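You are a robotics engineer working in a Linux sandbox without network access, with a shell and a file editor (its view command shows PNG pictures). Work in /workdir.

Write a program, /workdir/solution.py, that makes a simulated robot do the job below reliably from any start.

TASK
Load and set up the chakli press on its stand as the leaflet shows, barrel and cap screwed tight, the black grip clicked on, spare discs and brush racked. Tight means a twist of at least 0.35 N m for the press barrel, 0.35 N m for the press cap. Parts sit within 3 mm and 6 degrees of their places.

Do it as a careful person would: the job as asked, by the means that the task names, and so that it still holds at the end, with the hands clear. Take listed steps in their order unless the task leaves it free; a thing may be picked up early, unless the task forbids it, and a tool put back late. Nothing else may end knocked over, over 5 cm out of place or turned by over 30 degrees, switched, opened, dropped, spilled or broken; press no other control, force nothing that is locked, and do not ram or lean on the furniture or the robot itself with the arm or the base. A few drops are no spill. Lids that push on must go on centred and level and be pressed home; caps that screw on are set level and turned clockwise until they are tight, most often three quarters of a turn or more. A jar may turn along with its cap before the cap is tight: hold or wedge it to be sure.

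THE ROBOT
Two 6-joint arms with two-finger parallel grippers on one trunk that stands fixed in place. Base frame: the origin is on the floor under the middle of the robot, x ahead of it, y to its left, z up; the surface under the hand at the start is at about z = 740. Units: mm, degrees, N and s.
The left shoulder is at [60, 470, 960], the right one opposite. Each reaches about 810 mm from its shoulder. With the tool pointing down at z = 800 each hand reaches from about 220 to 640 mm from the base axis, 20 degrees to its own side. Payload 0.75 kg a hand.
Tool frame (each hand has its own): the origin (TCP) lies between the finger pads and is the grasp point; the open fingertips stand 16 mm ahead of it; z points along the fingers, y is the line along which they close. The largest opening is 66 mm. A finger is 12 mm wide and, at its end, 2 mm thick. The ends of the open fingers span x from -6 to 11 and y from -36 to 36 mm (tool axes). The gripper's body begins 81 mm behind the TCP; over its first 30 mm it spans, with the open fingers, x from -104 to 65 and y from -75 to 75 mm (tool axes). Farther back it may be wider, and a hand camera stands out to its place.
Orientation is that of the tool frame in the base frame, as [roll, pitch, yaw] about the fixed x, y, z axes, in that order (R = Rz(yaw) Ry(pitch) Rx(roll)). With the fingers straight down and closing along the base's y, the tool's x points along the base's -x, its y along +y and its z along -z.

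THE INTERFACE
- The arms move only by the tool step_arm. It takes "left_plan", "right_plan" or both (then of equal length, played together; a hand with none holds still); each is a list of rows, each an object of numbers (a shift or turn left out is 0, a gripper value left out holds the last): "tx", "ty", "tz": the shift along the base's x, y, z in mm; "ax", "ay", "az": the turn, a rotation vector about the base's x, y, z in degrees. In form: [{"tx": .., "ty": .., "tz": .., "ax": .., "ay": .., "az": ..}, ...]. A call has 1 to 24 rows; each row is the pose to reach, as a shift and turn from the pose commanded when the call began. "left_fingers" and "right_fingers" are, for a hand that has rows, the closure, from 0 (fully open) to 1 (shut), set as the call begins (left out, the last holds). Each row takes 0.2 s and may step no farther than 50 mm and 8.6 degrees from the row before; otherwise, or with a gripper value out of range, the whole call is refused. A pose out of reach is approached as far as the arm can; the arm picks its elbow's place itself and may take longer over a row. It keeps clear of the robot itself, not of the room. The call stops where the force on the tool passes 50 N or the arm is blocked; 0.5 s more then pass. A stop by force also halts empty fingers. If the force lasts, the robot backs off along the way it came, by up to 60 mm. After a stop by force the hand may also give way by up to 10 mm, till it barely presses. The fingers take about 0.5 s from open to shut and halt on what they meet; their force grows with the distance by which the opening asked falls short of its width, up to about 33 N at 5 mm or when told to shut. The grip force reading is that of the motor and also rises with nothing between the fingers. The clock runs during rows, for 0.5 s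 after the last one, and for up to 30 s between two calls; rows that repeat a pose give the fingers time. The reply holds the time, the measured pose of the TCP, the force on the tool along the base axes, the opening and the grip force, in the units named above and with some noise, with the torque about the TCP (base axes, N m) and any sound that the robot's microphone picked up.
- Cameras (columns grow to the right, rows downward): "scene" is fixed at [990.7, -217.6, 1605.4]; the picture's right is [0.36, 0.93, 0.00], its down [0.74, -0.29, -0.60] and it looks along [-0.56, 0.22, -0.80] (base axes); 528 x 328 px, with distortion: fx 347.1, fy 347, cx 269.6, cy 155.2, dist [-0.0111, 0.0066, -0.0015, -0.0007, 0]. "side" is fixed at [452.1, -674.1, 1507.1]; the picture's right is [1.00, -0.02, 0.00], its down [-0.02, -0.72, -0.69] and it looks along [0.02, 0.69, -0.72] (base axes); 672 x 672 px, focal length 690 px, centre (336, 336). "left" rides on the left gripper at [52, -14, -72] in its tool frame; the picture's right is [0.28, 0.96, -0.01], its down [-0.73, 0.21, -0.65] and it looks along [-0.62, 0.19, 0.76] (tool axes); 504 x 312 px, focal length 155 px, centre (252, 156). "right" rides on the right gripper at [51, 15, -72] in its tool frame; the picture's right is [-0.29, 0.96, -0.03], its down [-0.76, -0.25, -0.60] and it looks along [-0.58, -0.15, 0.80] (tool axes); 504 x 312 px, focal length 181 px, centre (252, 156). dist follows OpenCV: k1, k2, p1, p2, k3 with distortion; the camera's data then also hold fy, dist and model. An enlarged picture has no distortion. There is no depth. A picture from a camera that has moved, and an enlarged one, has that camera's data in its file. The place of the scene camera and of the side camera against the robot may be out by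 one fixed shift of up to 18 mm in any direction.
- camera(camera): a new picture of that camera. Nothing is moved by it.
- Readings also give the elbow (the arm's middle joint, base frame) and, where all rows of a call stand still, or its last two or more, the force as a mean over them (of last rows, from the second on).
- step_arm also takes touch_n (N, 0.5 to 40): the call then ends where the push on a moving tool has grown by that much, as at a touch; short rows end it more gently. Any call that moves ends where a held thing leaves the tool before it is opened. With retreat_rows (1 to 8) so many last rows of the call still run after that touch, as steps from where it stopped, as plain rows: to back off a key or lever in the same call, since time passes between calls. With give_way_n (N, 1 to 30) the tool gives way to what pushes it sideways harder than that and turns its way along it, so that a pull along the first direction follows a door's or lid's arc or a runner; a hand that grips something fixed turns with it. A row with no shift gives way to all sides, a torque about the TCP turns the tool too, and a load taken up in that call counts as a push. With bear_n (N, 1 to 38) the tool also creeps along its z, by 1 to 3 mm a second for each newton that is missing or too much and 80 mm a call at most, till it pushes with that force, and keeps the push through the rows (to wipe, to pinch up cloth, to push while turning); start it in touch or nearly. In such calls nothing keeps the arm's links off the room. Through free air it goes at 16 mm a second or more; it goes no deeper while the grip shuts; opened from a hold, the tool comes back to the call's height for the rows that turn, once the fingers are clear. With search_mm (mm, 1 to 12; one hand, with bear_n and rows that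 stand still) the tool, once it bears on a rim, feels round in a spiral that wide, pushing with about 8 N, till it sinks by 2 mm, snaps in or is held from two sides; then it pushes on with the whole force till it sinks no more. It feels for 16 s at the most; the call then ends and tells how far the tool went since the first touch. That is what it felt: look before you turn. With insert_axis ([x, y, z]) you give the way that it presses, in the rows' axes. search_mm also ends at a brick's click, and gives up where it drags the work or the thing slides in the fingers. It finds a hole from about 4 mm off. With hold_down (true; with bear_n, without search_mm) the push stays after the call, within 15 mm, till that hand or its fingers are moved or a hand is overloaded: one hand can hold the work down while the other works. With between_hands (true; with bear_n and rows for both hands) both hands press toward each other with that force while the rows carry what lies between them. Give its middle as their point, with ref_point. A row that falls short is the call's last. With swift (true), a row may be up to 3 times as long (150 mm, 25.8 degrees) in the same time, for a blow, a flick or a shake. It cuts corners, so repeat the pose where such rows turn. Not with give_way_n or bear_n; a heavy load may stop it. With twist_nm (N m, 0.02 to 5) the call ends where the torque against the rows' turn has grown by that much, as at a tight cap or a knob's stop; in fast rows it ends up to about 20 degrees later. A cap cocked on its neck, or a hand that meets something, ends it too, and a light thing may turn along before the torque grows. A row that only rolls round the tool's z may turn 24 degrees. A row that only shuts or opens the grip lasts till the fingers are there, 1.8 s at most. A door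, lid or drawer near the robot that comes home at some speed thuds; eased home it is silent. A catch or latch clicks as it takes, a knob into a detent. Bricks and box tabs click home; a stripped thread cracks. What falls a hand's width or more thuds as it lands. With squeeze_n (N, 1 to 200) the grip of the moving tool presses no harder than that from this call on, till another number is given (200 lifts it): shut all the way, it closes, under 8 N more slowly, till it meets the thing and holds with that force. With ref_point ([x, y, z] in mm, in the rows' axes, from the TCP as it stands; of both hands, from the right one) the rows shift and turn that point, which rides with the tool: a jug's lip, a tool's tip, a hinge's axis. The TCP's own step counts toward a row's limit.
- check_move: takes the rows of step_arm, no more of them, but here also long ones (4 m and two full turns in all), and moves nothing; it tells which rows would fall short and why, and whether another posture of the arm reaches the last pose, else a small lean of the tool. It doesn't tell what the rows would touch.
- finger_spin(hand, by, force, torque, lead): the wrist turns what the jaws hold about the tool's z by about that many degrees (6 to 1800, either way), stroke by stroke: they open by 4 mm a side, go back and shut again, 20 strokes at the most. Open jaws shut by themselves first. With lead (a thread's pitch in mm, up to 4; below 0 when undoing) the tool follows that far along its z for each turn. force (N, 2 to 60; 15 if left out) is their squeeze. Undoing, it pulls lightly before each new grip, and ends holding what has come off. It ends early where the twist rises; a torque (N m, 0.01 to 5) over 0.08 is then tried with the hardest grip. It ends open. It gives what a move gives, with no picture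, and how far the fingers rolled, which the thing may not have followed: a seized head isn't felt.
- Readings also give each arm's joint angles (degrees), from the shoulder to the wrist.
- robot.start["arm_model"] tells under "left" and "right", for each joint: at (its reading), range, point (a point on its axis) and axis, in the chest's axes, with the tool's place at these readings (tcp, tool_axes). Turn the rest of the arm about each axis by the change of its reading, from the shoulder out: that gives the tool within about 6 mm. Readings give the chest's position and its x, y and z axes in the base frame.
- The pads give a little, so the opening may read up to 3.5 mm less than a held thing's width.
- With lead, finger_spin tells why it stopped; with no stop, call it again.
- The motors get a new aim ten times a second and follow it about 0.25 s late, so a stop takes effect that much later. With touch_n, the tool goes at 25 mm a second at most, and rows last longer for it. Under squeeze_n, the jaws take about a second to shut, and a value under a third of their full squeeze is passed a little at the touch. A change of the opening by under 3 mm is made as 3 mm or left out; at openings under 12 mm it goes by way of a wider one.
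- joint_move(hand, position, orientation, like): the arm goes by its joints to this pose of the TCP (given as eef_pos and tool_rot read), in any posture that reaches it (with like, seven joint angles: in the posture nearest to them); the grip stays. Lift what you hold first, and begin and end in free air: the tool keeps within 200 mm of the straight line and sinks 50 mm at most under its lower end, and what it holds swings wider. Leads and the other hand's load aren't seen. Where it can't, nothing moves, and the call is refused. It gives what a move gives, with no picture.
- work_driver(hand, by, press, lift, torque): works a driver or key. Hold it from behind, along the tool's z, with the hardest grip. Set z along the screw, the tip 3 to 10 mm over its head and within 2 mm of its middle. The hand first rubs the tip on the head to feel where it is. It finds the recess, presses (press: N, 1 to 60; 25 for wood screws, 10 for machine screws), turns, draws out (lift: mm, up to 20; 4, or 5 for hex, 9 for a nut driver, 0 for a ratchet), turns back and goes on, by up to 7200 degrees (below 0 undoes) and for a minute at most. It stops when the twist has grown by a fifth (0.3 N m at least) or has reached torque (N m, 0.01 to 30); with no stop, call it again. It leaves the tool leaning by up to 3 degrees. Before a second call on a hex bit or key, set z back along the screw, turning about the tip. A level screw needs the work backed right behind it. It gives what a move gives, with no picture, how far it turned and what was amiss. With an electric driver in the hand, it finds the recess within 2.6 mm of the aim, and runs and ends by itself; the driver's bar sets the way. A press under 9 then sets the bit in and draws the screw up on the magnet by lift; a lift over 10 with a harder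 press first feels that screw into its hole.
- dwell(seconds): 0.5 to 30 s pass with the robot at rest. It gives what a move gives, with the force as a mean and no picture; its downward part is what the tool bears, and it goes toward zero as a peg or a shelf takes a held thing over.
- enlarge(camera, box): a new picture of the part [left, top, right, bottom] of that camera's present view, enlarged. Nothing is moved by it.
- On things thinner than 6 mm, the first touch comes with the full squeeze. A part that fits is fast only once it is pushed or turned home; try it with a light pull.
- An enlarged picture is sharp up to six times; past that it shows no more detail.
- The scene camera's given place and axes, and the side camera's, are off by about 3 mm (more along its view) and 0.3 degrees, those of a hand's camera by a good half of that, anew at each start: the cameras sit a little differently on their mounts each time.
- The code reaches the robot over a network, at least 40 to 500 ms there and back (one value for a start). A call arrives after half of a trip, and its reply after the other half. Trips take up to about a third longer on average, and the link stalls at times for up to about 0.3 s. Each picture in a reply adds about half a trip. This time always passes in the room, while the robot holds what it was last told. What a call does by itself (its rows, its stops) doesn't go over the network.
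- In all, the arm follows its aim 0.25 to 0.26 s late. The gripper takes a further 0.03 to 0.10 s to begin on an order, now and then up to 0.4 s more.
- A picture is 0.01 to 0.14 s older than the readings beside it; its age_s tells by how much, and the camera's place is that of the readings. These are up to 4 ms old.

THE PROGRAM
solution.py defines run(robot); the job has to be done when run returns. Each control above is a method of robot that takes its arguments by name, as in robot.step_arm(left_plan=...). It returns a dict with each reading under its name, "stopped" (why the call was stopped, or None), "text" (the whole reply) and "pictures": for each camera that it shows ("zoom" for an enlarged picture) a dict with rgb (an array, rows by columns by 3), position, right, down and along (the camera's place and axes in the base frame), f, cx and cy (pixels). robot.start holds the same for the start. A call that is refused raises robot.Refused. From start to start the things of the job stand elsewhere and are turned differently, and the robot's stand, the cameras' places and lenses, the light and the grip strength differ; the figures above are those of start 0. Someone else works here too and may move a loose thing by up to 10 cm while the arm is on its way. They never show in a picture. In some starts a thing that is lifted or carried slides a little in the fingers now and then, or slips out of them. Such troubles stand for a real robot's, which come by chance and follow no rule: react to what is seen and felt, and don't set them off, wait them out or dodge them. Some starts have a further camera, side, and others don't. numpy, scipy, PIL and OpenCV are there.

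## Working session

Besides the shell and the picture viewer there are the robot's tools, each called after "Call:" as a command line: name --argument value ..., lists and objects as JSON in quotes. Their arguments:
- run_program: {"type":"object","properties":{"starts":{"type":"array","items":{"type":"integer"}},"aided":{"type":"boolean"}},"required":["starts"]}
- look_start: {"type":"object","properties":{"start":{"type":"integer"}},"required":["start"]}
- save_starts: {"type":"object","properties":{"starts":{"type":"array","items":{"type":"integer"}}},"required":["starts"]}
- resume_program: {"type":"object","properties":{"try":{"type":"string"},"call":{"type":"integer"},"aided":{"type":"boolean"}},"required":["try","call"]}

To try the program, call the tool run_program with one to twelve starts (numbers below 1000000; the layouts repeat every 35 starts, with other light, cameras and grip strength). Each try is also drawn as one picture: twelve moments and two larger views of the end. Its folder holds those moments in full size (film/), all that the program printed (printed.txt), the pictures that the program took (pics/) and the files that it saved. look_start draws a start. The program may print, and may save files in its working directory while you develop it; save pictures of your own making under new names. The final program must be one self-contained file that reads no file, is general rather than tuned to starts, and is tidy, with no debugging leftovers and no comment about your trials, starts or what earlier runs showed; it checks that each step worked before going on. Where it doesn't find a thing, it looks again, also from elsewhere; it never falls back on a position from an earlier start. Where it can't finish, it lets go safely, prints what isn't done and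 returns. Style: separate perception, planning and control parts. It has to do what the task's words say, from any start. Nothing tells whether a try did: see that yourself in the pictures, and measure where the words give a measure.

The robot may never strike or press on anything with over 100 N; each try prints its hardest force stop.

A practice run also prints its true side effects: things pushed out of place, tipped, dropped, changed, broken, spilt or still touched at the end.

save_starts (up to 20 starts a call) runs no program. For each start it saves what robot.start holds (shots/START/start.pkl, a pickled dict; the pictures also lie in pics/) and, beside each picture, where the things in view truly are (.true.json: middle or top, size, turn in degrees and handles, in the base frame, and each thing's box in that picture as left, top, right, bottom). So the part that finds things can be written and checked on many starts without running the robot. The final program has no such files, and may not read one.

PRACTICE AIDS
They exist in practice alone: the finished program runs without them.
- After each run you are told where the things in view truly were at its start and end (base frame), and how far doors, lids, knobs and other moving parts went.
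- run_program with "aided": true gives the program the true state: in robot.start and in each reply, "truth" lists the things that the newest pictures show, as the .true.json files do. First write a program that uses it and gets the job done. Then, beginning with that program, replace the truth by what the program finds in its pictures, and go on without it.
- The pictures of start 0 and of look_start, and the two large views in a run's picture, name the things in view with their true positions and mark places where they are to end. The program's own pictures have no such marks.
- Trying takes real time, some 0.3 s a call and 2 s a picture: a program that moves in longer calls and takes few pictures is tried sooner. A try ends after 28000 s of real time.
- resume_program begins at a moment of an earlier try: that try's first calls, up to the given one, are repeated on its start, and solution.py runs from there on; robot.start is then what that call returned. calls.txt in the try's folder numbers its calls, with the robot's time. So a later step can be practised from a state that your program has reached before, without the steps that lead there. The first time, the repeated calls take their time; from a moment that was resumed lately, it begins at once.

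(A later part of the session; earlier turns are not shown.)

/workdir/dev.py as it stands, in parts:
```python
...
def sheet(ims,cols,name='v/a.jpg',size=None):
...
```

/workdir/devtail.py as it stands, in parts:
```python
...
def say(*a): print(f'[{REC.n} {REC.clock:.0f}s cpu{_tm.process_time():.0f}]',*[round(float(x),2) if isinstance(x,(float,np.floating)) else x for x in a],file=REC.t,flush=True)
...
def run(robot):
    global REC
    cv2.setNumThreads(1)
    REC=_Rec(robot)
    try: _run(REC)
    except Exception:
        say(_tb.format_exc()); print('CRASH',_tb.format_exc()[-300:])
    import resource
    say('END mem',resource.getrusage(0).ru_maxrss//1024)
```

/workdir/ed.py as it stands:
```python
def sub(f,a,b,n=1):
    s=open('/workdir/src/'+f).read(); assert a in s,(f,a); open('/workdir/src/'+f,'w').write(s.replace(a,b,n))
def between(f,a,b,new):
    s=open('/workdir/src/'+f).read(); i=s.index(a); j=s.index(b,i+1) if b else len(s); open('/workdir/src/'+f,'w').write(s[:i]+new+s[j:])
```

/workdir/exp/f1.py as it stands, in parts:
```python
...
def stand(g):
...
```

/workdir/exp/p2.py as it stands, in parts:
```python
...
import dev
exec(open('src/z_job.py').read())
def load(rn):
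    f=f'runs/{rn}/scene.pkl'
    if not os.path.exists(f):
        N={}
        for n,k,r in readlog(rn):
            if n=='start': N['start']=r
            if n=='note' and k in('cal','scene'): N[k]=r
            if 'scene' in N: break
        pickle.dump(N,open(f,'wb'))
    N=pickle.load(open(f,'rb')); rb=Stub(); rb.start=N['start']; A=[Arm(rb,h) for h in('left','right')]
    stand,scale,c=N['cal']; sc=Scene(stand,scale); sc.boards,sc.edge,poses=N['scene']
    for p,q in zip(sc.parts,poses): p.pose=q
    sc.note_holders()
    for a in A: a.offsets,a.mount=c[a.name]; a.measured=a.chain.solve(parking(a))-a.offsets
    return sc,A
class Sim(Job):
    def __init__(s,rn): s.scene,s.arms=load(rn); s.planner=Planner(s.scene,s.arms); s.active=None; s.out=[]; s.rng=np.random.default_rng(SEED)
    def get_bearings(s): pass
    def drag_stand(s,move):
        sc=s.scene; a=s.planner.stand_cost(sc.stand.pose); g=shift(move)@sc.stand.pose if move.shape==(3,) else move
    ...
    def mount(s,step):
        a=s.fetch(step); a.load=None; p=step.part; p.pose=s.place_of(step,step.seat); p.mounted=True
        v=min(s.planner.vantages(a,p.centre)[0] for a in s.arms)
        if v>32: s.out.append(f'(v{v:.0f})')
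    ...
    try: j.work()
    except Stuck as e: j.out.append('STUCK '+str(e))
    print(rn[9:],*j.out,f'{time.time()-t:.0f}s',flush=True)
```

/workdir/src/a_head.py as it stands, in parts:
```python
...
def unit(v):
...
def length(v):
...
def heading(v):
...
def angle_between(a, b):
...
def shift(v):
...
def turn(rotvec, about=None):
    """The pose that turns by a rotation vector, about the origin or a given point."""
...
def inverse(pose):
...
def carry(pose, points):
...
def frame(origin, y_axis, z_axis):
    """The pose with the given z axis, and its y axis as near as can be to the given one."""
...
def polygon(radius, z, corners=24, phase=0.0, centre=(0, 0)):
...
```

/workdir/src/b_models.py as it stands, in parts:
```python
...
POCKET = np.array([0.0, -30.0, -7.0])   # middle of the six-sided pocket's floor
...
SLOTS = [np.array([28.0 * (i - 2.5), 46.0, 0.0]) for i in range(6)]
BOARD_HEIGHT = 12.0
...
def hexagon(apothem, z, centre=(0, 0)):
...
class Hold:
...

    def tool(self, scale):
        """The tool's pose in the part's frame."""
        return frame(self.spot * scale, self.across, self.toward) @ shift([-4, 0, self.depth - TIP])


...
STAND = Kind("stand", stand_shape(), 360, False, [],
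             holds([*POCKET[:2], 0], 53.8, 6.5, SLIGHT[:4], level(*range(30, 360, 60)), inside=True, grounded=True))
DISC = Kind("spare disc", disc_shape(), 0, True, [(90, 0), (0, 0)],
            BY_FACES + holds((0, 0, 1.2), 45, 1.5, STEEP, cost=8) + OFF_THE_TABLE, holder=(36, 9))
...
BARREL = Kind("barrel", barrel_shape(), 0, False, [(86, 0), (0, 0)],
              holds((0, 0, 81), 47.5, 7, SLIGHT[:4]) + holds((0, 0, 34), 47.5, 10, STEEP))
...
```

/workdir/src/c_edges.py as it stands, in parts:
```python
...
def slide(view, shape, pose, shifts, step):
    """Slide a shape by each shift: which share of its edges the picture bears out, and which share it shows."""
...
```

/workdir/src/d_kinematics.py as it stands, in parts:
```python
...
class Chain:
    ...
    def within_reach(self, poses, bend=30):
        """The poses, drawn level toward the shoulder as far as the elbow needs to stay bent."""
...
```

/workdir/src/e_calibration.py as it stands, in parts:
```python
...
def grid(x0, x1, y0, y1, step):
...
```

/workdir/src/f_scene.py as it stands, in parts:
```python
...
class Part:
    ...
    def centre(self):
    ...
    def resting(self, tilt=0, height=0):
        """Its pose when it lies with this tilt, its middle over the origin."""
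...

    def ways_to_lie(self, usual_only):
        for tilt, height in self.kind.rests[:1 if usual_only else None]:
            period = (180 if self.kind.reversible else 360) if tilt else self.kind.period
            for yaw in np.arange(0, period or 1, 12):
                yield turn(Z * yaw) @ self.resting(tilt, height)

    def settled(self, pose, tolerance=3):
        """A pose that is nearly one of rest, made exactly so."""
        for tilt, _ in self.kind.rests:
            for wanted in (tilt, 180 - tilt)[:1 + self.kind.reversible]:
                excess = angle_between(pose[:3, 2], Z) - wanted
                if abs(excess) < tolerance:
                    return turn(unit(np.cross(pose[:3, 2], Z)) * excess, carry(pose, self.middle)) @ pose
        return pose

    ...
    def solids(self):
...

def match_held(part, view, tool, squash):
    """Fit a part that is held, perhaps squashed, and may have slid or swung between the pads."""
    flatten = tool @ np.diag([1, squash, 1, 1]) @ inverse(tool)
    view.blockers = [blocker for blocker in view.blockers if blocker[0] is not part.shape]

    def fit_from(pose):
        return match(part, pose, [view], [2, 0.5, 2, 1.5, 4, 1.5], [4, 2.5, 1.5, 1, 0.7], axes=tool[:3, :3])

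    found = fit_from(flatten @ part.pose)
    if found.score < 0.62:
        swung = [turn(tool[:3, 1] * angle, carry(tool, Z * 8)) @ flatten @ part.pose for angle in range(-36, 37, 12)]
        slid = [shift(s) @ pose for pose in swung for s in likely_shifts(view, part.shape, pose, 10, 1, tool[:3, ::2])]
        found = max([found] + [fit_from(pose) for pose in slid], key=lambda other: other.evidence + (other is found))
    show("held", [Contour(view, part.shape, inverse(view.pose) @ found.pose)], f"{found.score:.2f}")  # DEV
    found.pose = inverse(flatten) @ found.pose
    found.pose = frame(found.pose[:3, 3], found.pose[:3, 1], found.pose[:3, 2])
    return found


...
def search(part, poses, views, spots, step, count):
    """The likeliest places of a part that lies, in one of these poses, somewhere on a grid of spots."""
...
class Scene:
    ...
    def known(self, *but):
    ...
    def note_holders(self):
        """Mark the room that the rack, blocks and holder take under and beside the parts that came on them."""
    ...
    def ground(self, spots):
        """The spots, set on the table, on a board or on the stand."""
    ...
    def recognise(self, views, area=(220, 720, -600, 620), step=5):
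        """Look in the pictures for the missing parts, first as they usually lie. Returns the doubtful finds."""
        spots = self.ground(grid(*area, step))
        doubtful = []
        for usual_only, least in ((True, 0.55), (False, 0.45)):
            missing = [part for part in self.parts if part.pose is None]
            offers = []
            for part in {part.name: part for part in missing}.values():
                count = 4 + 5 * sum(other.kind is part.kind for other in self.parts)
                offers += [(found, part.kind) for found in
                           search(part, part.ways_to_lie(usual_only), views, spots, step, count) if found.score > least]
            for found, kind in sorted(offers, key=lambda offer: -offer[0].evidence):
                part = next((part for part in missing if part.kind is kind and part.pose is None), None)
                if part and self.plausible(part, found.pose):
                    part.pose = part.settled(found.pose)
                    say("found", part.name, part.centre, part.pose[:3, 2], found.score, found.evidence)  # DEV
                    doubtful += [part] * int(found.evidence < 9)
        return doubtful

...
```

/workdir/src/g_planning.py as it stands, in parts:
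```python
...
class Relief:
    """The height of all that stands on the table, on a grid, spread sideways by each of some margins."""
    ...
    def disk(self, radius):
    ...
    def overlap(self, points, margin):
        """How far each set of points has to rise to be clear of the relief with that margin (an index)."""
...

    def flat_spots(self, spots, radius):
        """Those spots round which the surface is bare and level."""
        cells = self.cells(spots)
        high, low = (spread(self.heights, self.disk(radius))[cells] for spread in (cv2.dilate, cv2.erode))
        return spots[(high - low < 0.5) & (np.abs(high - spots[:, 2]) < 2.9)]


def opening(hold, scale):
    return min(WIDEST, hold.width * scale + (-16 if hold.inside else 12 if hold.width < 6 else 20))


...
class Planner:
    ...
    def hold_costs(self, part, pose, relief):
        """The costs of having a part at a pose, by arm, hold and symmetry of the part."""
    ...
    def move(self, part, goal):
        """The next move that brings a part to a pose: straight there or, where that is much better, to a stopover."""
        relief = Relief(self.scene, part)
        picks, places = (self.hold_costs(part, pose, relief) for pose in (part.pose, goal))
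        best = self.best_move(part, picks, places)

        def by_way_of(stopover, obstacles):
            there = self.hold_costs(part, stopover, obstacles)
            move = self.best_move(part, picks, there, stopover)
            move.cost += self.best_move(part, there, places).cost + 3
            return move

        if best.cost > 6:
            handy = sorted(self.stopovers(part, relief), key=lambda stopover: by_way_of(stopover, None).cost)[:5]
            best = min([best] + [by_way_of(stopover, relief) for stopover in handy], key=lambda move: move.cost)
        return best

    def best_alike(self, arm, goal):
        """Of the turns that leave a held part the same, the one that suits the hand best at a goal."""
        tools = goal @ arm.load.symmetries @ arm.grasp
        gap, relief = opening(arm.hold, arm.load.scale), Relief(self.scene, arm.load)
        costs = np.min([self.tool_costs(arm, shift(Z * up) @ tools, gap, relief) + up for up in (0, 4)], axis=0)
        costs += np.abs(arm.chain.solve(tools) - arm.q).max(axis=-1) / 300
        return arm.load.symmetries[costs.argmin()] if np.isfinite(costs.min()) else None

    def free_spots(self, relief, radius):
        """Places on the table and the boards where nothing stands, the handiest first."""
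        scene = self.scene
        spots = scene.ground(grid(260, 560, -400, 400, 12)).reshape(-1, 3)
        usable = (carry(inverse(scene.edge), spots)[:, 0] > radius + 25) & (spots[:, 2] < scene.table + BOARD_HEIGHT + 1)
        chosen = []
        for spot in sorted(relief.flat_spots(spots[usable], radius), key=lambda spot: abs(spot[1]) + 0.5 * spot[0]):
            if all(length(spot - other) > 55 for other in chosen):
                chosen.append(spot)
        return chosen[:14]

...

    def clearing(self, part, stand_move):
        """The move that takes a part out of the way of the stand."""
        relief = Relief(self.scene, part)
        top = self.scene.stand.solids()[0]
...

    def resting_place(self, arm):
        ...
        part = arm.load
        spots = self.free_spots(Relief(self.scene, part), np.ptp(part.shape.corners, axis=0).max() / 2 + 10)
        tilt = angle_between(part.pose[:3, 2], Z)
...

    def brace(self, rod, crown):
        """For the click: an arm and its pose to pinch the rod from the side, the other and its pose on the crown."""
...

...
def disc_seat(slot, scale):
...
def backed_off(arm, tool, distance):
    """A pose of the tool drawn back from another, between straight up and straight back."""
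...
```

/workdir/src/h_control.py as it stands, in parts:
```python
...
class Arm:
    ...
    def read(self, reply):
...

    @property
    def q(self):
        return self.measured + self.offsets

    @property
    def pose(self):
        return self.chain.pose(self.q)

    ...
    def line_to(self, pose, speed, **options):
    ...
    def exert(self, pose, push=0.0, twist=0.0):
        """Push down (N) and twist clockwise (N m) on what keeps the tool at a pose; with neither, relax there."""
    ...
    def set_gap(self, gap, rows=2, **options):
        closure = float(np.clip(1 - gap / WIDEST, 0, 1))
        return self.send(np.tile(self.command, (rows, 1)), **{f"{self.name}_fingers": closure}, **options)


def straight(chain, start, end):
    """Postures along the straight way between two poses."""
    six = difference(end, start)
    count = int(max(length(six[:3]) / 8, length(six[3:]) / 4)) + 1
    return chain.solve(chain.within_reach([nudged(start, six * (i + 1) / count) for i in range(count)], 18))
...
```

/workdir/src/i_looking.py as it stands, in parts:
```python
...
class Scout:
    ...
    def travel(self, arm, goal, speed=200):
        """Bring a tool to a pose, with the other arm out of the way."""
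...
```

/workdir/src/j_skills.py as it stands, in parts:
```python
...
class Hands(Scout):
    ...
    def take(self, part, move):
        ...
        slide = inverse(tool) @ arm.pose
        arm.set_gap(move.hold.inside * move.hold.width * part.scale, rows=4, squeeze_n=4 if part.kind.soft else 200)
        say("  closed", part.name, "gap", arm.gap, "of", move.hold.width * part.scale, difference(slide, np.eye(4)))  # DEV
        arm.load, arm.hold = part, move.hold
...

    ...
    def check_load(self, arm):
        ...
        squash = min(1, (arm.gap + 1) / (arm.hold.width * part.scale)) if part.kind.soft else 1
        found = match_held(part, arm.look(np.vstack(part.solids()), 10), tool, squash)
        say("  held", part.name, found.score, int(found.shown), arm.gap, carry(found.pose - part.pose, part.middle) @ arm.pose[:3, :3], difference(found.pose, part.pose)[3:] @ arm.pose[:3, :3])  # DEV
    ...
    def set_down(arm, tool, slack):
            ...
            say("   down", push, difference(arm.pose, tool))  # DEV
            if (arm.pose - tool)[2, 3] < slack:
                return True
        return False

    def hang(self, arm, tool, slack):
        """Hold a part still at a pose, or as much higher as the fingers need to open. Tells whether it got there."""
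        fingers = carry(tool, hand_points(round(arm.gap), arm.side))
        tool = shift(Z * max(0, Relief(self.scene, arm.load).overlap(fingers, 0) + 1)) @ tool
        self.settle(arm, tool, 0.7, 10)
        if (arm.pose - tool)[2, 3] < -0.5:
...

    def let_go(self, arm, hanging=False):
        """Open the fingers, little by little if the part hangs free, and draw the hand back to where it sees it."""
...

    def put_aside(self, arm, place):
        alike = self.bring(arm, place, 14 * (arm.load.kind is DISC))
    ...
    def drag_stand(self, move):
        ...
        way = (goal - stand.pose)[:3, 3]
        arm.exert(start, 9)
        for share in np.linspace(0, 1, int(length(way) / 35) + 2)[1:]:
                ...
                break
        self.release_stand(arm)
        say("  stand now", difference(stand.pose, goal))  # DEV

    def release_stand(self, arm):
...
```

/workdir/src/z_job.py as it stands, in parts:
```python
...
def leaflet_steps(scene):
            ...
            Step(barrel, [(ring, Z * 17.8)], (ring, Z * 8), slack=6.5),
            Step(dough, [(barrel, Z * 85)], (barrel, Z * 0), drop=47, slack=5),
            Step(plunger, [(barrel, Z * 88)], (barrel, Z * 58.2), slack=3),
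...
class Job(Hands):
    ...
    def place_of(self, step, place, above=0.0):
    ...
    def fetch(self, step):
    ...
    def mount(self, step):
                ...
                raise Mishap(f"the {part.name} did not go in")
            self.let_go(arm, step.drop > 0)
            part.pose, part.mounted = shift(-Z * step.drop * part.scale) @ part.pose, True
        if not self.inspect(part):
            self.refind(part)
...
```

```bash
cd /workdir
cat > e.py <<'E'
from ed import *
# holds: flat property
sub('b_models.py','''    def tool(self, scale):
        """The tool's pose in the part's frame."""''','''    @property
    def flat(self):
        """Whether it takes a thin part by its faces, which then lie true on the pads but may slide along them."""
        return self.width < 6

    def tool(self, scale):
        """The tool's pose in the part's frame."""''')
sub('g_planning.py','12 if hold.width < 6 else 20','12 if hold.flat else 20')
sub('f_scene.py','def match_held(part, view, tool, squash):','def match_held(part, view, tool, squash, wobble):')
sub('f_scene.py','[2, 0.5, 2, 1.5, 4, 1.5]','[2, 0.5, 2, wobble, 4, wobble]')
sub('j_skills.py','10), tool, squash)','10), tool, squash, 0.3 if arm.hold.flat else 1.5)')
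sub('j_skills.py','''            if (arm.pose - tool)[2, 3] < slack:
                return True
        return False

    def hang''','''            if (arm.pose - tool)[2, 3] < slack:
                return True
        return arm.hold.flat and (arm.pose - tool)[2, 3] < slack + 5

    def hang''')
sub('j_skills.py','''        tool = shift(Z * max(0, Relief(self.scene, arm.load).overlap(fingers, 0) + 1)) @ tool
''','''        room = 3.5 if arm.load.kind.soft else 1.2
        tool = shift(Z * max(0, Relief(self.scene, arm.load).overlap(fingers, 0) + room)) @ tool
''')
between('j_skills.py','    def let_go(self','    def put_aside','''    def let_go(self, arm, drop=0.0):
        """Open the fingers, little by little if the part has a drop to fall, and draw back to where the hand sees it."""
        part, tool = arm.load, arm.pose
        part.pose, arm.load = shift(-Z * drop) @ tool @ inverse(arm.grasp), None
        if not drop:
            arm.exert(tool)
        else:
            arm.widen(arm.hold.width * part.scale + 1)
            if part.kind.soft:
                arm.line_to(shift(Z * 10) @ tool, 30)
        arm.set_gap(opening(arm.hold, part.scale), rows=3)
        arm.line_to(arm.chain.within_reach(shift(Z * 25) @ tool, 20), 40)
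        self.travel(arm, backed_off(arm, tool, 85), 100)

''')
sub('h_control.py','''**{f"{self.name}_fingers": closure}, **options)
''','''**{f"{self.name}_fingers": closure}, **options)

    def widen(self, gap):
        """Open the fingers in the least steps that they make, so that they strike nothing hard."""
        for step in np.linspace(self.gap, gap, max(1, int((gap - self.gap) / 3.2)) + 1)[1:]:
            self.set_gap(step, rows=2)
''')
sub('j_skills.py','''        arm.set_gap(move.hold.inside * move.hold.width * part.scale, rows=4, squeeze_n=4 if part.kind.soft else 200)
''','''        if move.hold.inside:
            arm.widen(move.hold.width * part.scale)
        else:
            arm.set_gap(0, rows=4, squeeze_n=4 if part.kind.soft else 200)
''')
sub('z_job.py','''            self.let_go(arm, step.drop > 0)
            part.pose, part.mounted = shift(-Z * step.drop * part.scale) @ part.pose, True
''','''            part.mounted = True
            self.let_go(arm, (arm.pose @ inverse(arm.grasp) - self.place_of(step, step.seat))[2] @ [*part.middle, 1]
                        if step.drop else 0)
''')
between('j_skills.py','        arm.exert(start, 9)','        self.release_stand(arm)\n        say','''        pull = 11 * unit(way)
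        for share in [*np.linspace(0, 1, int(length(way) / 30) + 2)[1:], 1, 1]:
            aim = shift(share * way) @ start
            arm.line_to(aim, 40, force=pull - (3 + 0.4 * length(pull)) * Z)
            lag = (aim - arm.pose)[:3, 3]
            pull += 0.18 * lag * [1, 1, 0]
            say("  dragged", lag, pull, arm.gap, arm.force)  # DEV
            if lag[2] < -3.5 or length(pull) > 25 or (share == 1 and length(lag) < 5):
                break
''')
E
python e.py; grep -n "closed dough\|closed star" runs/028*/log.txt | awk '{print $1,$5,$6,$7,$8,$9,$10,$11}' | head -24
```

```text
runs/028_start0/log.txt:212:[365 star disc gap 43.8 of 45.4 [-0.84
runs/028_start0/log.txt:317:[537 dough gap 30.8 of 36.32 [ 0.16
runs/028_start11/log.txt:188:[341 star disc gap 42.2 of 43.83 [
runs/028_start11/log.txt:275:[479 dough gap 29.6 of 35.06 [ 0.61
runs/028_start14/log.txt:179:[340 star disc gap 42.7 of 44.15 [-0.46
runs/028_start14/log.txt:267:[485 dough gap 30.7 of 35.32 [-0.69 -0.07
runs/028_start18/log.txt:213:[403 star disc gap 45.2 of 46.71 [-0.18
runs/028_start18/log.txt:430:[711 dough gap 33.1 of 37.37 [-0.81 -0.16
runs/028_start19/log.txt:194:[362 star disc gap 45.2 of 46.74 [-0.33
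runs/028_start19/log.txt:280:[504 dough gap 33.5 of 37.39 [-0.77 -0.48
runs/028_start20/log.txt:350:[562 star disc gap 44.9 of 46.38 [
runs/028_start20/log.txt:465:[749 dough gap 32.8 of 37.1 [-0.22 -0.64
runs/028_start21/log.txt:261:[511 star disc gap 41.9 of 43.29 [-0.33
runs/028_start21/log.txt:351:[654 dough gap 29.4 of 34.63 [-0.54 0.22
runs/028_start3/log.txt:257:[414 star disc gap 43.7 of 45.32 [-0.36
runs/028_start6/log.txt:169:[312 star disc gap 43.9 of 45.5 [-0.13
runs/028_start6/log.txt:258:[452 dough gap 29.9 of 36.4 [-0.95 0.64
runs/028_start7/log.txt:242:[430 star disc gap 41.8 of 43.13 [-0.27
```

```bash
cd /workdir && cat > e.py <<'E'
from ed import *
sub('z_job.py','''            self.let_go(arm, (arm.pose @ inverse(arm.grasp) - self.place_of(step, step.seat))[2] @ [*part.middle, 1]
                        if step.drop else 0)
''','''            self.let_go(arm, step.drop * part.scale)
''')
sub('z_job.py','drop=47,','drop=49.5,')
between('f_scene.py','    def ways_to_lie','    def settled','''    def ways_to_lie(self, tilt, height=0, step=12):
        """Its poses when it lies with this tilt, turned every way in steps of so many degrees."""
        period = (180 if self.kind.reversible else 360) if tilt else self.kind.period
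        return [turn(Z * yaw) @ self.resting(tilt, height) for yaw in np.arange(0, period or 1, step)]

''')
sub('f_scene.py','''                offers += [(found, part.kind) for found in
                           search(part, part.ways_to_lie(usual_only), views, spots, step, count) if found.score > least]
''','''                poses = [pose for rest in part.kind.rests[:1 if usual_only else None] for pose in part.ways_to_lie(*rest)]
                offers += [(found, part.kind) for found in search(part, poses, views, spots, step, count)
                           if found.score > least]
''')
between('g_planning.py','    def flat_spots','def opening','''    def level_spots(self, spots, footprint):
        """Those spots round which the surface is bare and level, over a footprint and a little farther."""
        cells = self.cells(spots[:, None] + footprint)
        high, low = (spread(self.heights, self.disk(10))[cells] for spread in (cv2.dilate, cv2.erode))
        return spots[(high.max(axis=1) - low.min(axis=1) < 0.5) & (np.abs(high[:, 0] - spots[:, 2]) < 2.9)]


''')
between('g_planning.py','    def free_spots','    def clearing','''    def free_places(self, part, rests, relief):
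        """For each pose of rest, places on the table and the boards that have room for a part, the handiest first."""
        scene = self.scene
        spots = scene.ground(grid(250, 580, -420, 420, 12)).reshape(-1, 3)
        spots = spots[spots[:, 2] < scene.table + BOARD_HEIGHT + 1]
        spots = spots[np.argsort(np.abs(spots[:, 1]) + 0.5 * spots[:, 0])]
        for rest in rests:
            outline = carry(rest, part.shape.corners) * [1, 1, 0]
            outline = outline[ConvexHull(outline[:, :2]).vertices]
            footprint = np.vstack([outline, outline / 2, (outline + np.roll(outline, 1, axis=0)) / 2])
            inland = carry(inverse(scene.edge), spots[:, None] + outline)[..., 0].min(axis=1) > 35
            chosen = []
            for spot in relief.level_spots(spots[inland], footprint):
                if len(chosen) < 12 and all(length(spot - other) > 55 for other in chosen):
                    chosen.append(spot)
                    yield shift(spot) @ rest

    def stopovers(self, part, relief):
        """Free places where a part can be stood, or laid again if it lies: for a spare disc, the empty slots."""
        scene = self.scene
        if part.kind is DISC:
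            seats = [scene.stand.pose @ disc_seat(slot, scene.scale) for slot in SLOTS]
            return [seat for seat in seats
                    if all(length(other.centre - carry(seat, part.middle)) > 10 for other in scene.known())]
        tilts = {tilt for tilt, _ in part.kind.rests if not tilt or abs(part.pose[2, 2]) < 0.7}
        return list(self.free_places(part, [rest for tilt in tilts for rest in part.ways_to_lie(tilt, step=45)], relief))

''')
between('g_planning.py','        spots = self.free_spots(Relief','    def brace','''        relief = Relief(self.scene, part)
        now = angle_between(part.pose[:3, 2], Z)
        for tilt in [*sorted({tilt for tilt, _ in part.kind.rests}, key=lambda tilt: abs(tilt - now)), now]:
            places = self.free_places(part, [turn(Z * yaw) @ part.resting(tilt) for yaw in range(0, 360, 30)], relief)
            for place in sorted(places, key=lambda place: length(place[:3, 3] - arm.pose[:3, 3])):
                if self.best_alike(arm, place, relief) is not None:
                    return place
        return None

''')
sub('g_planning.py','''    def best_alike(self, arm, goal):''','''    def best_alike(self, arm, goal, relief=None):''')
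sub('g_planning.py','''opening(arm.hold, arm.load.scale), Relief(self.scene, arm.load)''','''opening(arm.hold, arm.load.scale), relief or Relief(self.scene, arm.load)''')
sub('g_planning.py','''.cost + 3
''','''.cost + 3 + 2 * (part.kind is not DISC and stopover[2, 2] < 0.7)
''')
sub('g_planning.py','cost)[:5]','cost)[:8]')
E
python e.py && python - <<'E'
s=open('/workdir/exp/p2.py').read()
s=s.replace('''    for p,q in zip(sc.parts,poses): p.pose=q
''','''    for p,q in zip(sc.parts,poses): p.pose=q
    if SEED%2==1:
        M=np.diag([1,-1,1,1.]);Mx=np.diag([-1,1,1,1.])
        for p in [sc.stand,*sc.parts]: p.pose=M@p.pose@Mx
        sc.boards=[b*[1,-1,1] for b in sc.boards][::-1]; sc.edge=M@sc.edge@M
    if SEED>1:
        b=sc.part(BARREL); b.pose=turn(Z*(60 if SEED%4<2 else -60),b.centre)@b.pose
''')
s=s.replace('''    print(rn[9:],*j.out,f'{time.time()-t:.0f}s',flush=True)''','''    import re
    print(rn[9:],*[o for o in j.out if os.environ.get('ALL') or not re.fullmatch(r'[a-z]+[LR][0-5]|scr[3-9][0-9]|brace[0-9]',o)],f'{time.time()-t:.0f}s',flush=True)''')
open('/workdir/exp/p2.py','w').write(s)
E
R="$(ls -d runs/026_start12 runs/026_start33 runs/027* runs/028* | grep -v 027_start23)"; (SEED=0 python exp/p2.py $R > /tmp/a0 2>&1 &  SEED=3 python exp/p2.py $R > /tmp/a3 2>&1; wait); cat /tmp/a0; echo; cat /tmp/a3
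```

```text
12 drag(-50,-10,0)6>0 barL6 2s
33 drag(-30,-50,0)11>1 dR9~ dL6 2s
1 drag(-90,-20,0)50>1 barL7 3s
10 drag(-140,-60,0)26>1 dR4~ dR5~ 3s
13 drag(-100,60,0)12>0 dR11 barL9~ 4s
15 drag(-140,30,0)79>11 drag(0,30,0)11>7 winL7 STUCK the cap cannot be reached 4s
17 drag(-100,0,0)56>4 bruR3~ 2s
2 blaR0~ drag(-140,-30,0)94>1 3s
22 2s
25 blaR0~ drag(-170,40,0)70>3 3s
32 drag(-90,-30,0)39>1 barL6 3s
8 drag(-50,-20,0)60>14 dR11 barL7 braceinf bruR4~ 3s
9 drag(-130,-40,0)87>1 2s
0 drag(-30,0,0)17>8 dR12 rinL6 barL12~ 3s
11 drag(-110,20,0)10>0 2s
14 blaL0~ drag(-160,-10,0)90>1 3s
18 drag(-50,10,0)41>12 barL8 bruR4~ 3s
19 drag(-100,10,0)29>1 2s
20 drag(-150,10,0)77>1 dR4~ 2s
21 drag(-130,-60,0)50>5 dR3~ dR5~ dR5~ 3s
3 drag(0,40,0)21>6 bruR6 2s
4 drag(-160,-20,0)122>1 barL9 bruR6 3s
5 drag(-60,-50,0)37>11 barL6 3s
6 drag(-70,20,0)41>2 2s
7 drag(-70,40,0)10>1 barL13~ 3s

12 drag(-50,10,0)6>1 2s
33 drag(-30,50,0)11>1 2s
1 drag(-90,20,0)50>3 2s
10 drag(-140,60,0)26>1 dL11 dL12 bruL4~ 3s
13 drag(-100,-60,0)12>0 dL11 2s
15 drag(-140,-30,0)79>10 barR12~ STUCK the wing grip cannot be reached 5s
17 drag(-100,0,0)56>8 drag(0,10,0)8>4 2s
2 blaL0~ drag(-140,30,0)94>1 3s
22 barR8 3s
25 blaL0~ drag(-170,-40,0)70>3 3s
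32 drag(-90,30,0)39>1 dL12 2s
8 drag(-50,20,0)60>21 drag(0,20,0)21>10 dL10 braceinf 2s
9 drag(-130,40,0)87>2 2s
0 drag(-30,0,0)17>10 rinR6 barR12~ 3s
11 drag(-110,-20,0)10>0 2s
14 blaR0~ drag(-160,10,0)90>2 3s
18 drag(-50,-10,0)41>14 drag(-10,10,0)14>9 bruL7~ 3s
19 drag(-100,-10,0)29>2 2s
20 drag(-150,-10,0)77>2 dL10 dL13 bruL4~ 3s
21 drag(-130,60,0)50>6 dL11 dL11 STUCK the spare disc cannot be reached 1s
3 drag(0,-40,0)22>6 barR6 bruL6 2s
4 drag(-160,20,0)122>2 barR8 3s
5 drag(-60,50,0)37>13 2s
6 drag(-60,70,0)42>4 bruL6 3s
7 drag(-70,-40,0)10>1 2s
```

```bash
cd /workdir && cat > exp/map.py <<'E'
import sys; sys.path.insert(0,'/workdir/exp')
from p2 import *
ims=[]
for rn in sys.argv[1:]:
    sc,A=load(rn); im=np.full((330,560,3),255,np.uint8)
    f=lambda P:np.c_[280-P[:,1]*.55,380-P[:,0]*.55].astype(np.int32)
    def poly(P,c): cv2.polylines(im,[cv2.convexHull(f(P))],True,c,1,cv2.LINE_AA)
    for b in sc.boards: poly(b,(150,100,0))
    poly(carry(sc.edge,np.array([[0,-600,0],[0,600,0.]])),(0,0,0))
    for a in A: poly(polygon(545,0,90,centre=a.chain.shoulder),(200,200,255))
    for p in sc.known():
        for s in p.solids(): poly(s,(0,0,200) if p is sc.stand else (200,0,0))
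        if p.kind not in(DISC,STAND): cv2.putText(im,p.name[:3],f(p.centre[None])[0],0,.35,(0,120,0))
    poly(carry(sc.stand.pose,hexagon(29,0,POCKET[:2])*sc.scale),(0,0,200))
    for s in SLOTS: poly(carry(sc.stand.pose,(s+np.array([-22*Y,22*Y]))*sc.scale),(0,0,200))
    cv2.putText(im,rn,(5,15),0,.5,(0,0,0)); ims.append(im)
sheet(ims,2)
E
python exp/map.py 027_start8 027_start15 028_start18 028_start5 028_start0 028_start21 027_start13 028_start3
```

```text
(no output)
```

View /workdir/v/a.jpg

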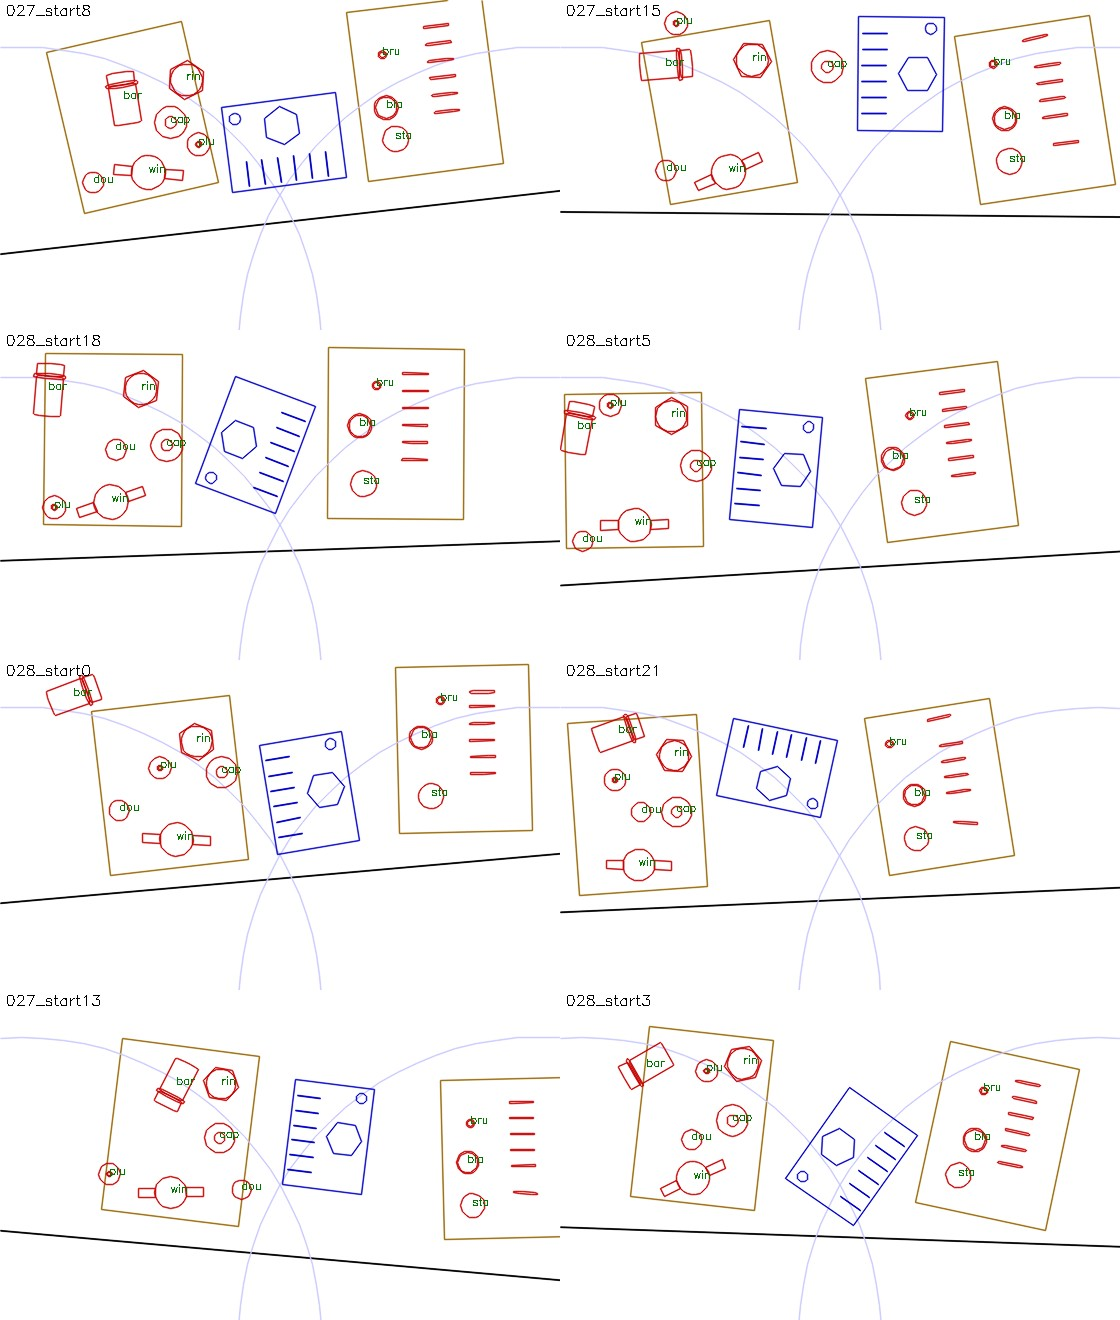

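```bash
cd /workdir && ls shots | sort -n | tr '\n' ' '; cat tru.py mont.py
```

```text
0 1 2 3 4 5 6 7 8 9 10 11 12 13 14 15 17 18 19 20 21 22 23 24 25 26 27 28 29 30 31 32 33 34 35 36 37 38 import json,glob,sys,pickle,os
import numpy as np
def load(s):
    out={}
    for f in sorted(glob.glob(f'shots/{s}/pics/*.true.json')):
        for t in json.load(open(f))['things']:
            out[(t['name'],tuple(t['centre']))]=t
    return list(out.values())
if __name__=='__main__':
    S=sorted(int(x) for x in os.listdir('shots'))
    names=sorted({t['name'] for s in S for t in load(s)})
    print(names)
    for n in sys.argv[1:]:
        print(n)
        for s in S:
            for t in load(s):
                if t['name']==n: print(s,*[int(v) for v in t['centre']],'|',*[int(v) for v in t['size']],'|',t['yaw'],t['tilt'],t['foot_top_z'])
import sys
from PIL import Image, ImageDraw
# usage: mont.py out cols scale files...
out=sys.argv[1]; cols=int(sys.argv[2]); sc=float(sys.argv[3]); fs=sys.argv[4:]
ims=[Image.open(f).convert('RGB') for f in fs]
ims=[i.resize((int(i.width*sc),int(i.height*sc)),Image.LANCZOS) for i in ims]
w=max(i.width for i in ims);h=max(i.height for i in ims)
M=Image.new('RGB',(w*cols,h*((len(ims)+cols-1)//cols)))
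for k,i in enumerate(ims):
    ImageDraw.Draw(i).text((2,2),fs[k].split('/')[-1],fill=(255,0,255))
    M.paste(i,(w*(k%cols),h*(k//cols)))
M.save(out,quality=92)
```

Call:
save_starts --starts '[43,78,35008,700008,50,35015,70,999985]'

```text
shots/43: start.pkl, pics/000_scene.true.json, pics/000_right.true.json, pics/000_left.true.json, pics/000_side.true.json
shots/78: start.pkl, pics/000_scene.true.json, pics/000_right.true.json, pics/000_left.true.json, pics/000_side.true.json
shots/35008: start.pkl, pics/000_scene.true.json, pics/000_right.true.json, pics/000_left.true.json, pics/000_side.true.json
shots/700008: start.pkl, pics/000_scene.true.json, pics/000_right.true.json, pics/000_left.true.json, pics/000_side.true.json
shots/50: start.pkl, pics/000_scene.true.json, pics/000_right.true.json, pics/000_left.true.json, pics/000_side.true.json
shots/35015: start.pkl, pics/000_scene.true.json, pics/000_right.true.json, pics/000_left.true.json, pics/000_side.true.json
shots/70: start.pkl, pics/000_scene.true.json, pics/000_right.true.json, pics/000_left.true.json, pics/000_side.true.json
shots/999985: start.pkl, pics/000_scene.true.json, pics/000_right.true.json, pics/000_left.true.json, pics/000_side.true.json
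```

```bash
cd /workdir && python - <<'E'
from tru import load
for s in (8,43,78,35008,700008,15,50,35015,0,35,70,999985):
    T=load(s); print(s,*[f"{t['name'].split()[-1]}{[int(v) for v in t['centre']]}{int(t['yaw'])} s{int(t['size'][0])}" for n in ('stand','barrel','cap','brush') for t in T if t['name'].endswith(n)])
E
```

```text
8 stand[430, -9, 760]97 s208 barrel[511, 281, 775]-171 s58 cap[467, 197, 762]-59 s58 brush[588, -190, 793]14 s15
43 stand[430, -9, 760]97 s208 barrel[512, 281, 775]-171 s58 cap[467, 197, 762]-59 s58 brush[588, -190, 793]14 s15
78 stand[430, -9, 760]97 s208 barrel[511, 281, 775]-171 s58 cap[467, 196, 762]-59 s58 brush[588, -191, 793]14 s15
35008 stand[430, -9, 760]97 s208 barrel[511, 281, 775]-171 s58 cap[467, 196, 762]-59 s58 brush[588, -191, 793]14 s15
700008 stand[430, -9, 760]97 s208 barrel[511, 281, 775]-171 s58 cap[467, 196, 762]-59 s58 brush[588, -191, 793]14 s15
15 stand[555, -115, 756]-1 s208 barrel[574, 311, 772]94 s58 cap[568, 18, 746]-82 s58 brush[570, -284, 788]-69 s15
50 stand[555, -115, 756]-1 s208 barrel[574, 312, 772]93 s58 cap[568, 18, 746]-82 s58 brush[570, -284, 788]-69 s15
35015 stand[555, -115, 756]-1 s208 barrel[574, 312, 772]93 s58 cap[568, 18, 746]-82 s58 brush[570, -284, 788]-69 s15
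0 stand[443, -49, 763]11 s202 barrel[619, 381, 767]29 s57 cap[480, 110, 765]47 s57 brush[615, -284, 795]88 s14
35 stand[443, -49, 763]11 s202 barrel[631, 366, 767]26 s57 cap[480, 110, 765]47 s57 brush[615, -284, 795]88 s14
70 stand[443, -49, 763]11 s202 barrel[624, 381, 767]27 s57 cap[480, 110, 765]47 s57 brush[615, -284, 795]88 s14
999985 stand[443, -48, 763]11 s202 barrel[627, 387, 767]26 s57 cap[480, 110, 765]47 s57 brush[616, -284, 795]88 s14
```

```bash
cd /workdir && python - <<'E'
s=open('/workdir/exp/p2.py').read()
i=s.index('    if SEED%2==1:'); j=s.index('    sc.note_holders()')
s=s[:i]+'''    if SEED:
        rng=np.random.default_rng([SEED,int(rn.split('start')[1])])
        mid=np.vstack(sc.boards).mean(0); F=sc.edge@shift(carry(inverse(sc.edge),mid)*[0,1,0])
        G=shift([rng.uniform(260,335),rng.uniform(-110,110),F[2,3]])@turn(Z*rng.uniform(-7,7)); M=G@inverse(F)
        for p in [sc.stand,*sc.parts]: p.pose=M@p.pose
        sc.boards=[carry(M,b) for b in sc.boards]; sc.edge=M@sc.edge
        b=sc.part(BARREL); b.pose=turn(Z*rng.choice([-60,0,60]),b.centre)@b.pose
'''+s[j:]
s=s.replace("    print(rn[9:],*[o","    if os.environ.get('BAD') and not re.search(r'STUCK|inf|scr[01]?[0-9] |scr2[0-3]',' '.join(j.out)): continue\n    print(SEED,rn[9:],*[o")
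open('/workdir/exp/p2.py','w').write(s)
E
cat > exp/q1.py <<'E'
import sys; sys.path.insert(0,'/workdir/exp')
from p2 import *
for rn in sys.argv[1:]:
    sc,A=load(os.path.basename(rn)); mid=np.vstack(sc.boards).mean(0); F=sc.edge@shift(carry(inverse(sc.edge),mid)*[0,1,0])
    print(rn[14:],F[:2,3].astype(int),heading(F[:,0]).__round__(),'stand',carry(inverse(F),sc.stand.pose[:3,3])[:2].astype(int),round(heading(sc.stand.pose[:,0])-heading(F[:,0])),end=' | ')
E
R="$(ls -d runs/026_start12 runs/026_start33 runs/027* runs/028* | grep -v 027_start23)"; python exp/q1.py $R | tr -s ' '
```

```text
12 [214 24] 0 stand [177 -24] -14 | 33 [221 41] -2 stand [151 8] -2 | 1 [226 -27] -2 stand [226 -9] 164 | 10 [203 62] 0 stand [251 24] -103 | 13 [199 -96] -5 stand [222 27] -2 | 15 [300 -66] 0 stand [256 -41] 0 | 17 [238 -33] 2 stand [207 -1] 102 | 2 [255 -9] 4 stand [252 0] -79 | 22 [255 -42] 1 stand [153 17] -45 | 25 [311 -84] -2 stand [261 -27] -89 | 32 [223 -3] -3 stand [232 15] -94 | 8 [288 -22] 6 stand [143 0] 91 | 9 [283 -34] 6 stand [228 17] -94 | 0 [301 -84] 5 stand [150 17] 5 | 11 [206 -79] -1 stand [255 8] -94 | 14 [240 54] -6 stand [272 -26] -77 | 18 [287 38] 2 stand [193 0] 157 | 19 [231 15] -2 stand [223 -28] 6 | 20 [235 13] 0 stand [264 -17] -101 | 21 [250 84] 2 stand [245 18] -105 | 3 [241 -10] -2 stand [146 -5] 147 | 4 [254 -6] 0 stand [251 -17] 86 | 5 [251 81] 4 stand [188 23] -9 | 6 [258 -42] 2 stand [191 23] 173 | 7 [259 -96] 0 stand [192 8] -69 | 
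```

```bash
cd /workdir && sed -i 's/rng.uniform(260,335),rng.uniform(-110,110)/rng.uniform(205,320),rng.uniform(-100,100)/; s/^        b=sc.part(BARREL); b.pose=turn/        if rng.random()<.3: sc.stand.pose=sc.stand.pose@turn(Z*180)\n&/' exp/p2.py && cat > pp <<'E'
#!/bin/bash
# pp SEED... : offline planner over all logged layouts, failures only
cd /workdir; R="$(cat exp/layouts)"
printf '%s\n' "$@" | xargs -P2 -I{} sh -c "BAD=1 SEED={} python exp/p2.py $(echo $R) > /tmp/pp{} 2>&1"
for s in "$@"; do cat /tmp/pp$s; done
E
chmod +x pp; ls -d runs/026_start12 runs/026_start33 runs/027* runs/028* | grep -v 027_start23 > exp/layouts; time ./pp 1 2 3 4 5 6 7 8
```

```text
1 2 blaL1~ drag(-140,-40,0)140>4 STUCK the barrel cannot be reached 3s
1 0 drag(-30,-30,0)24>13 STUCK the spare disc cannot be reached 1s
2 13 drag(-110,-10,0)81>7 STUCK the ring cannot be reached 1s
2 15 drag(-140,20,0)31>4 dR6 STUCK the wing grip cannot be reached 4s
2 19 drag(-100,0,0)54>4 STUCK the wing grip cannot be reached 3s
2 5 drag(-60,-80,0)80>13 barL11~ braceinf 3s
2 6 drag(-70,-70,0)92>12 braceinf 2s
3 19 drag(-100,-10,0)45>7 STUCK the spare disc cannot be reached 1s
3 20 drag(-150,0,0)143>16 drag(-10,10,0)16>7 dR11 braceinf bruR6~ 3s
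4 1 drag(-90,-20,0)91>12 rinL7 STUCK the barrel cannot be reached 2s
4 13 drag(-100,-80,0)154>8 dR12 barL6 STUCK the wing grip cannot be reached 4s
4 14 blaR0~ drag(-160,10,0)153>9 rinL13~ STUCK the barrel cannot be reached 3s
4 3 drag(0,-10,0)22>17 STUCK the ring cannot be reached 1s
5 12 drag(-50,10,0)69>29 dR6 STUCK the spare disc cannot be reached 1s
5 1 drag(-90,40,0)113>12 barL6 braceinf 2s
5 15 drag(-140,0,0)112>9 STUCK the spare disc cannot be reached 1s
5 17 drag(-100,10,0)94>15 barL6 braceinf bruR4~ 4s
5 2 drag(-60,-40,0)54>4 STUCK the black grip cannot be reached 2s
5 8 drag(-50,-20,0)91>30 dR10 dR12 scr17 braceinf bruR4~ 2s
5 18 drag(-50,-10,0)82>27 scr23 braceinf 2s
5 3 rinL12~ braceinf 2s
5 5 drag(-60,-30,0)54>20 STUCK the spare disc cannot be reached 1s
6 15 drag(-140,10,0)57>5 STUCK the wing grip cannot be reached 4s
6 17 drag(-100,10,0)80>14 rinL9~ STUCK the barrel cannot be reached 3s
6 3 STUCK the ring cannot be reached 1s
6 5 drag(-60,-50,0)39>13 STUCK the spare disc cannot be reached 1s
7 1 drag(-90,50,0)39>8 rinL9~ STUCK the barrel cannot be reached 3s
7 15 drag(-140,10,0)74>7 STUCK the wing grip cannot be reached 4s
7 17 drag(-100,20,0)138>23 barL6 scr29 braceinf bruR5~ 4s
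7 8 drag(-50,-20,0)59>14 braceinf bruR5~ 2s
7 19 drag(-100,10,0)63>13 rinL14~ rinR7 STUCK the wing grip cannot be reached 4s
7 3 staR6 barL13~ braceinf bruR3~ 3s
8 33 drag(-30,-10,0)20>8 rinL10 STUCK the barrel cannot be reached 2s
8 22 drag(-20,-50,0)77>25 barL13~ braceinf 3s
8 3 drag(-10,40,0)70>32 rinL7 scr25 braceinf bruR4~ 3s
real	4m13.669s
user	7m46.610s
sys	0m23.215s
```

```bash
cd /workdir && python - <<'E'
s=open('/workdir/exp/p2.py').read()
s=s.replace('''        a=s.fetch(step); a.load=None;''','''        s.step=step; a=s.fetch(step); a.load=None;''')
s=s.replace('''    except Stuck as e: j.out.append('STUCK '+str(e))
''','''    except Stuck as e:
        st=j.step; p=st.part; g=j.place_of(st,st.seat,st.drop); R=Relief(j.scene,p)
        f=lambda pose,r:np.minimum(j.planner.hold_costs(p,pose,r).min(axis=(1,2)),99).astype(int)
        j.out.append(f'STUCK {p.name} {p.centre[:2].astype(int)} pick{f(p.pose,None)}{f(p.pose,R)} to {g[:2,3].astype(int)} y{heading(j.scene.stand.pose[:,0]):.0f} {f(g,None)}{f(g,R)} stops{len(j.planner.stopovers(p,R))}'.replace('[ ','[').replace('  ',' '))
''')
s=s.replace("  for rn in sys.argv[1:]:\n","  for rn in sys.argv[1:]:\n    if ':' in rn: SEED=int(rn.split(':')[0]); rn=[l for l in open('exp/layouts').read().split() if l.endswith('start'+rn.split(':')[1])][0]\n")
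open('/workdir/exp/p2.py','w').write(s)
E
cat /tmp/pp[1-8] | awk '{print $1":"$2}' > exp/hard; python exp/p2.py $(cat /tmp/pp[1-8] | grep STUCK | awk '{print $1":"$2}')
```

```text
1 2 blaL1~ drag(-140,-40,0)140>4 STUCK barrel [588 322] pick[1 99][1 99] to [398 -50] y101 [0 0][0 0] stops91 3s
1 0 drag(-30,-30,0)24>13 STUCK spare disc [541 -246] pick[99 0][99 0] to [455 113] y0 [0 99][0 99] stops1 1s
2 13 drag(-110,-10,0)81>7 STUCK ring [604 164] pick[0 99][99 99] to [415 -79] y-1 [1 0][2 0] stops24 1s
2 15 drag(-140,20,0)31>4 dR6 STUCK wing grip [302 224] pick[0 99][0 99] to [352 -95] y3 [1 0][99 0] stops46 4s
2 19 drag(-100,0,0)54>4 STUCK wing grip [341 256] pick[0 99][0 99] to [399 -66] y11 [1 0][99 0] stops33 4s
3 19 drag(-100,-10,0)45>7 STUCK spare disc [581 -186] pick[99 1][99 1] to [415 114] y11 [0 4][0 99] stops1 1s
4 1 drag(-90,-20,0)91>12 rinL7 STUCK barrel [673 294] pick[99 99][99 99] to [439 -92] y-21 [2 0][2 0] stops33 2s
4 13 drag(-100,-80,0)154>8 dR12 barL6 STUCK wing grip [368 291] pick[0 99][0 99] to [422 -79] y4 [1 0][99 0] stops39 5s
4 14 blaR0~ drag(-160,10,0)153>9 rinL13~ STUCK barrel [658 242] pick[99 99][99 99] to [433 -83] y99 [2 0][2 0] stops76 3s
4 3 drag(0,-10,0)22>17 STUCK ring [606 121] pick[1 99][99 99] to [443 -53] y142 [1 0][1 0] stops23 1s
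5 12 drag(-50,10,0)69>29 dR6 STUCK spare disc [613 -202] pick[99 5][99 5] to [478 117] y-9 [0 99][0 99] stops2 1s
5 15 drag(-140,0,0)112>9 STUCK spare disc [593 -176] pick[99 5][99 5] to [436 110] y4 [0 99][0 99] stops1 1s
5 2 drag(-60,-40,0)54>4 STUCK black grip [324 -64] pick[0 0][99 99] to [393 -59] y-77 [0 0][0 0] stops12 2s
5 5 drag(-60,-30,0)54>20 STUCK spare disc [601 -223] pick[99 1][99 1] to [483 105] y-7 [0 99][1 99] stops1 1s
6 15 drag(-140,10,0)57>5 STUCK wing grip [304 214] pick[0 99][0 99] to [386 -89] y8 [1 0][99 0] stops39 4s
6 17 drag(-100,10,0)80>14 rinL9~ STUCK barrel [607 258] pick[1 99][99 99] to [446 -72] y100 [2 0][2 0] stops96 3s
6 3 STUCK ring [599 113] pick[1 99][99 99] to [398 -94] y-39 [1 0][2 0] stops22 1s
6 5 drag(-60,-50,0)39>13 STUCK spare disc [589 -185] pick[99 1][99 1] to [446 128] y-0 [0 99][0 99] stops1 1s
7 1 drag(-90,50,0)39>8 rinL9~ STUCK barrel [646 233] pick[99 99][99 99] to [417 -82] y-21 [1 0][1 0] stops71 3s
7 15 drag(-140,10,0)74>7 STUCK wing grip [328 220] pick[0 99][0 99] to [397 -93] y3 [1 0][99 0] stops34 4s
7 19 drag(-100,10,0)63>13 rinL14~ rinR7 STUCK wing grip [401 206] pick[0 99][0 99] to [435 -114] y4 [2 0][99 0] stops29 4s
8 33 drag(-30,-10,0)20>8 rinL10 STUCK barrel [691 301] pick[99 99][99 99] to [420 -88] y-8 [2 0][2 0] stops50 2s
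```

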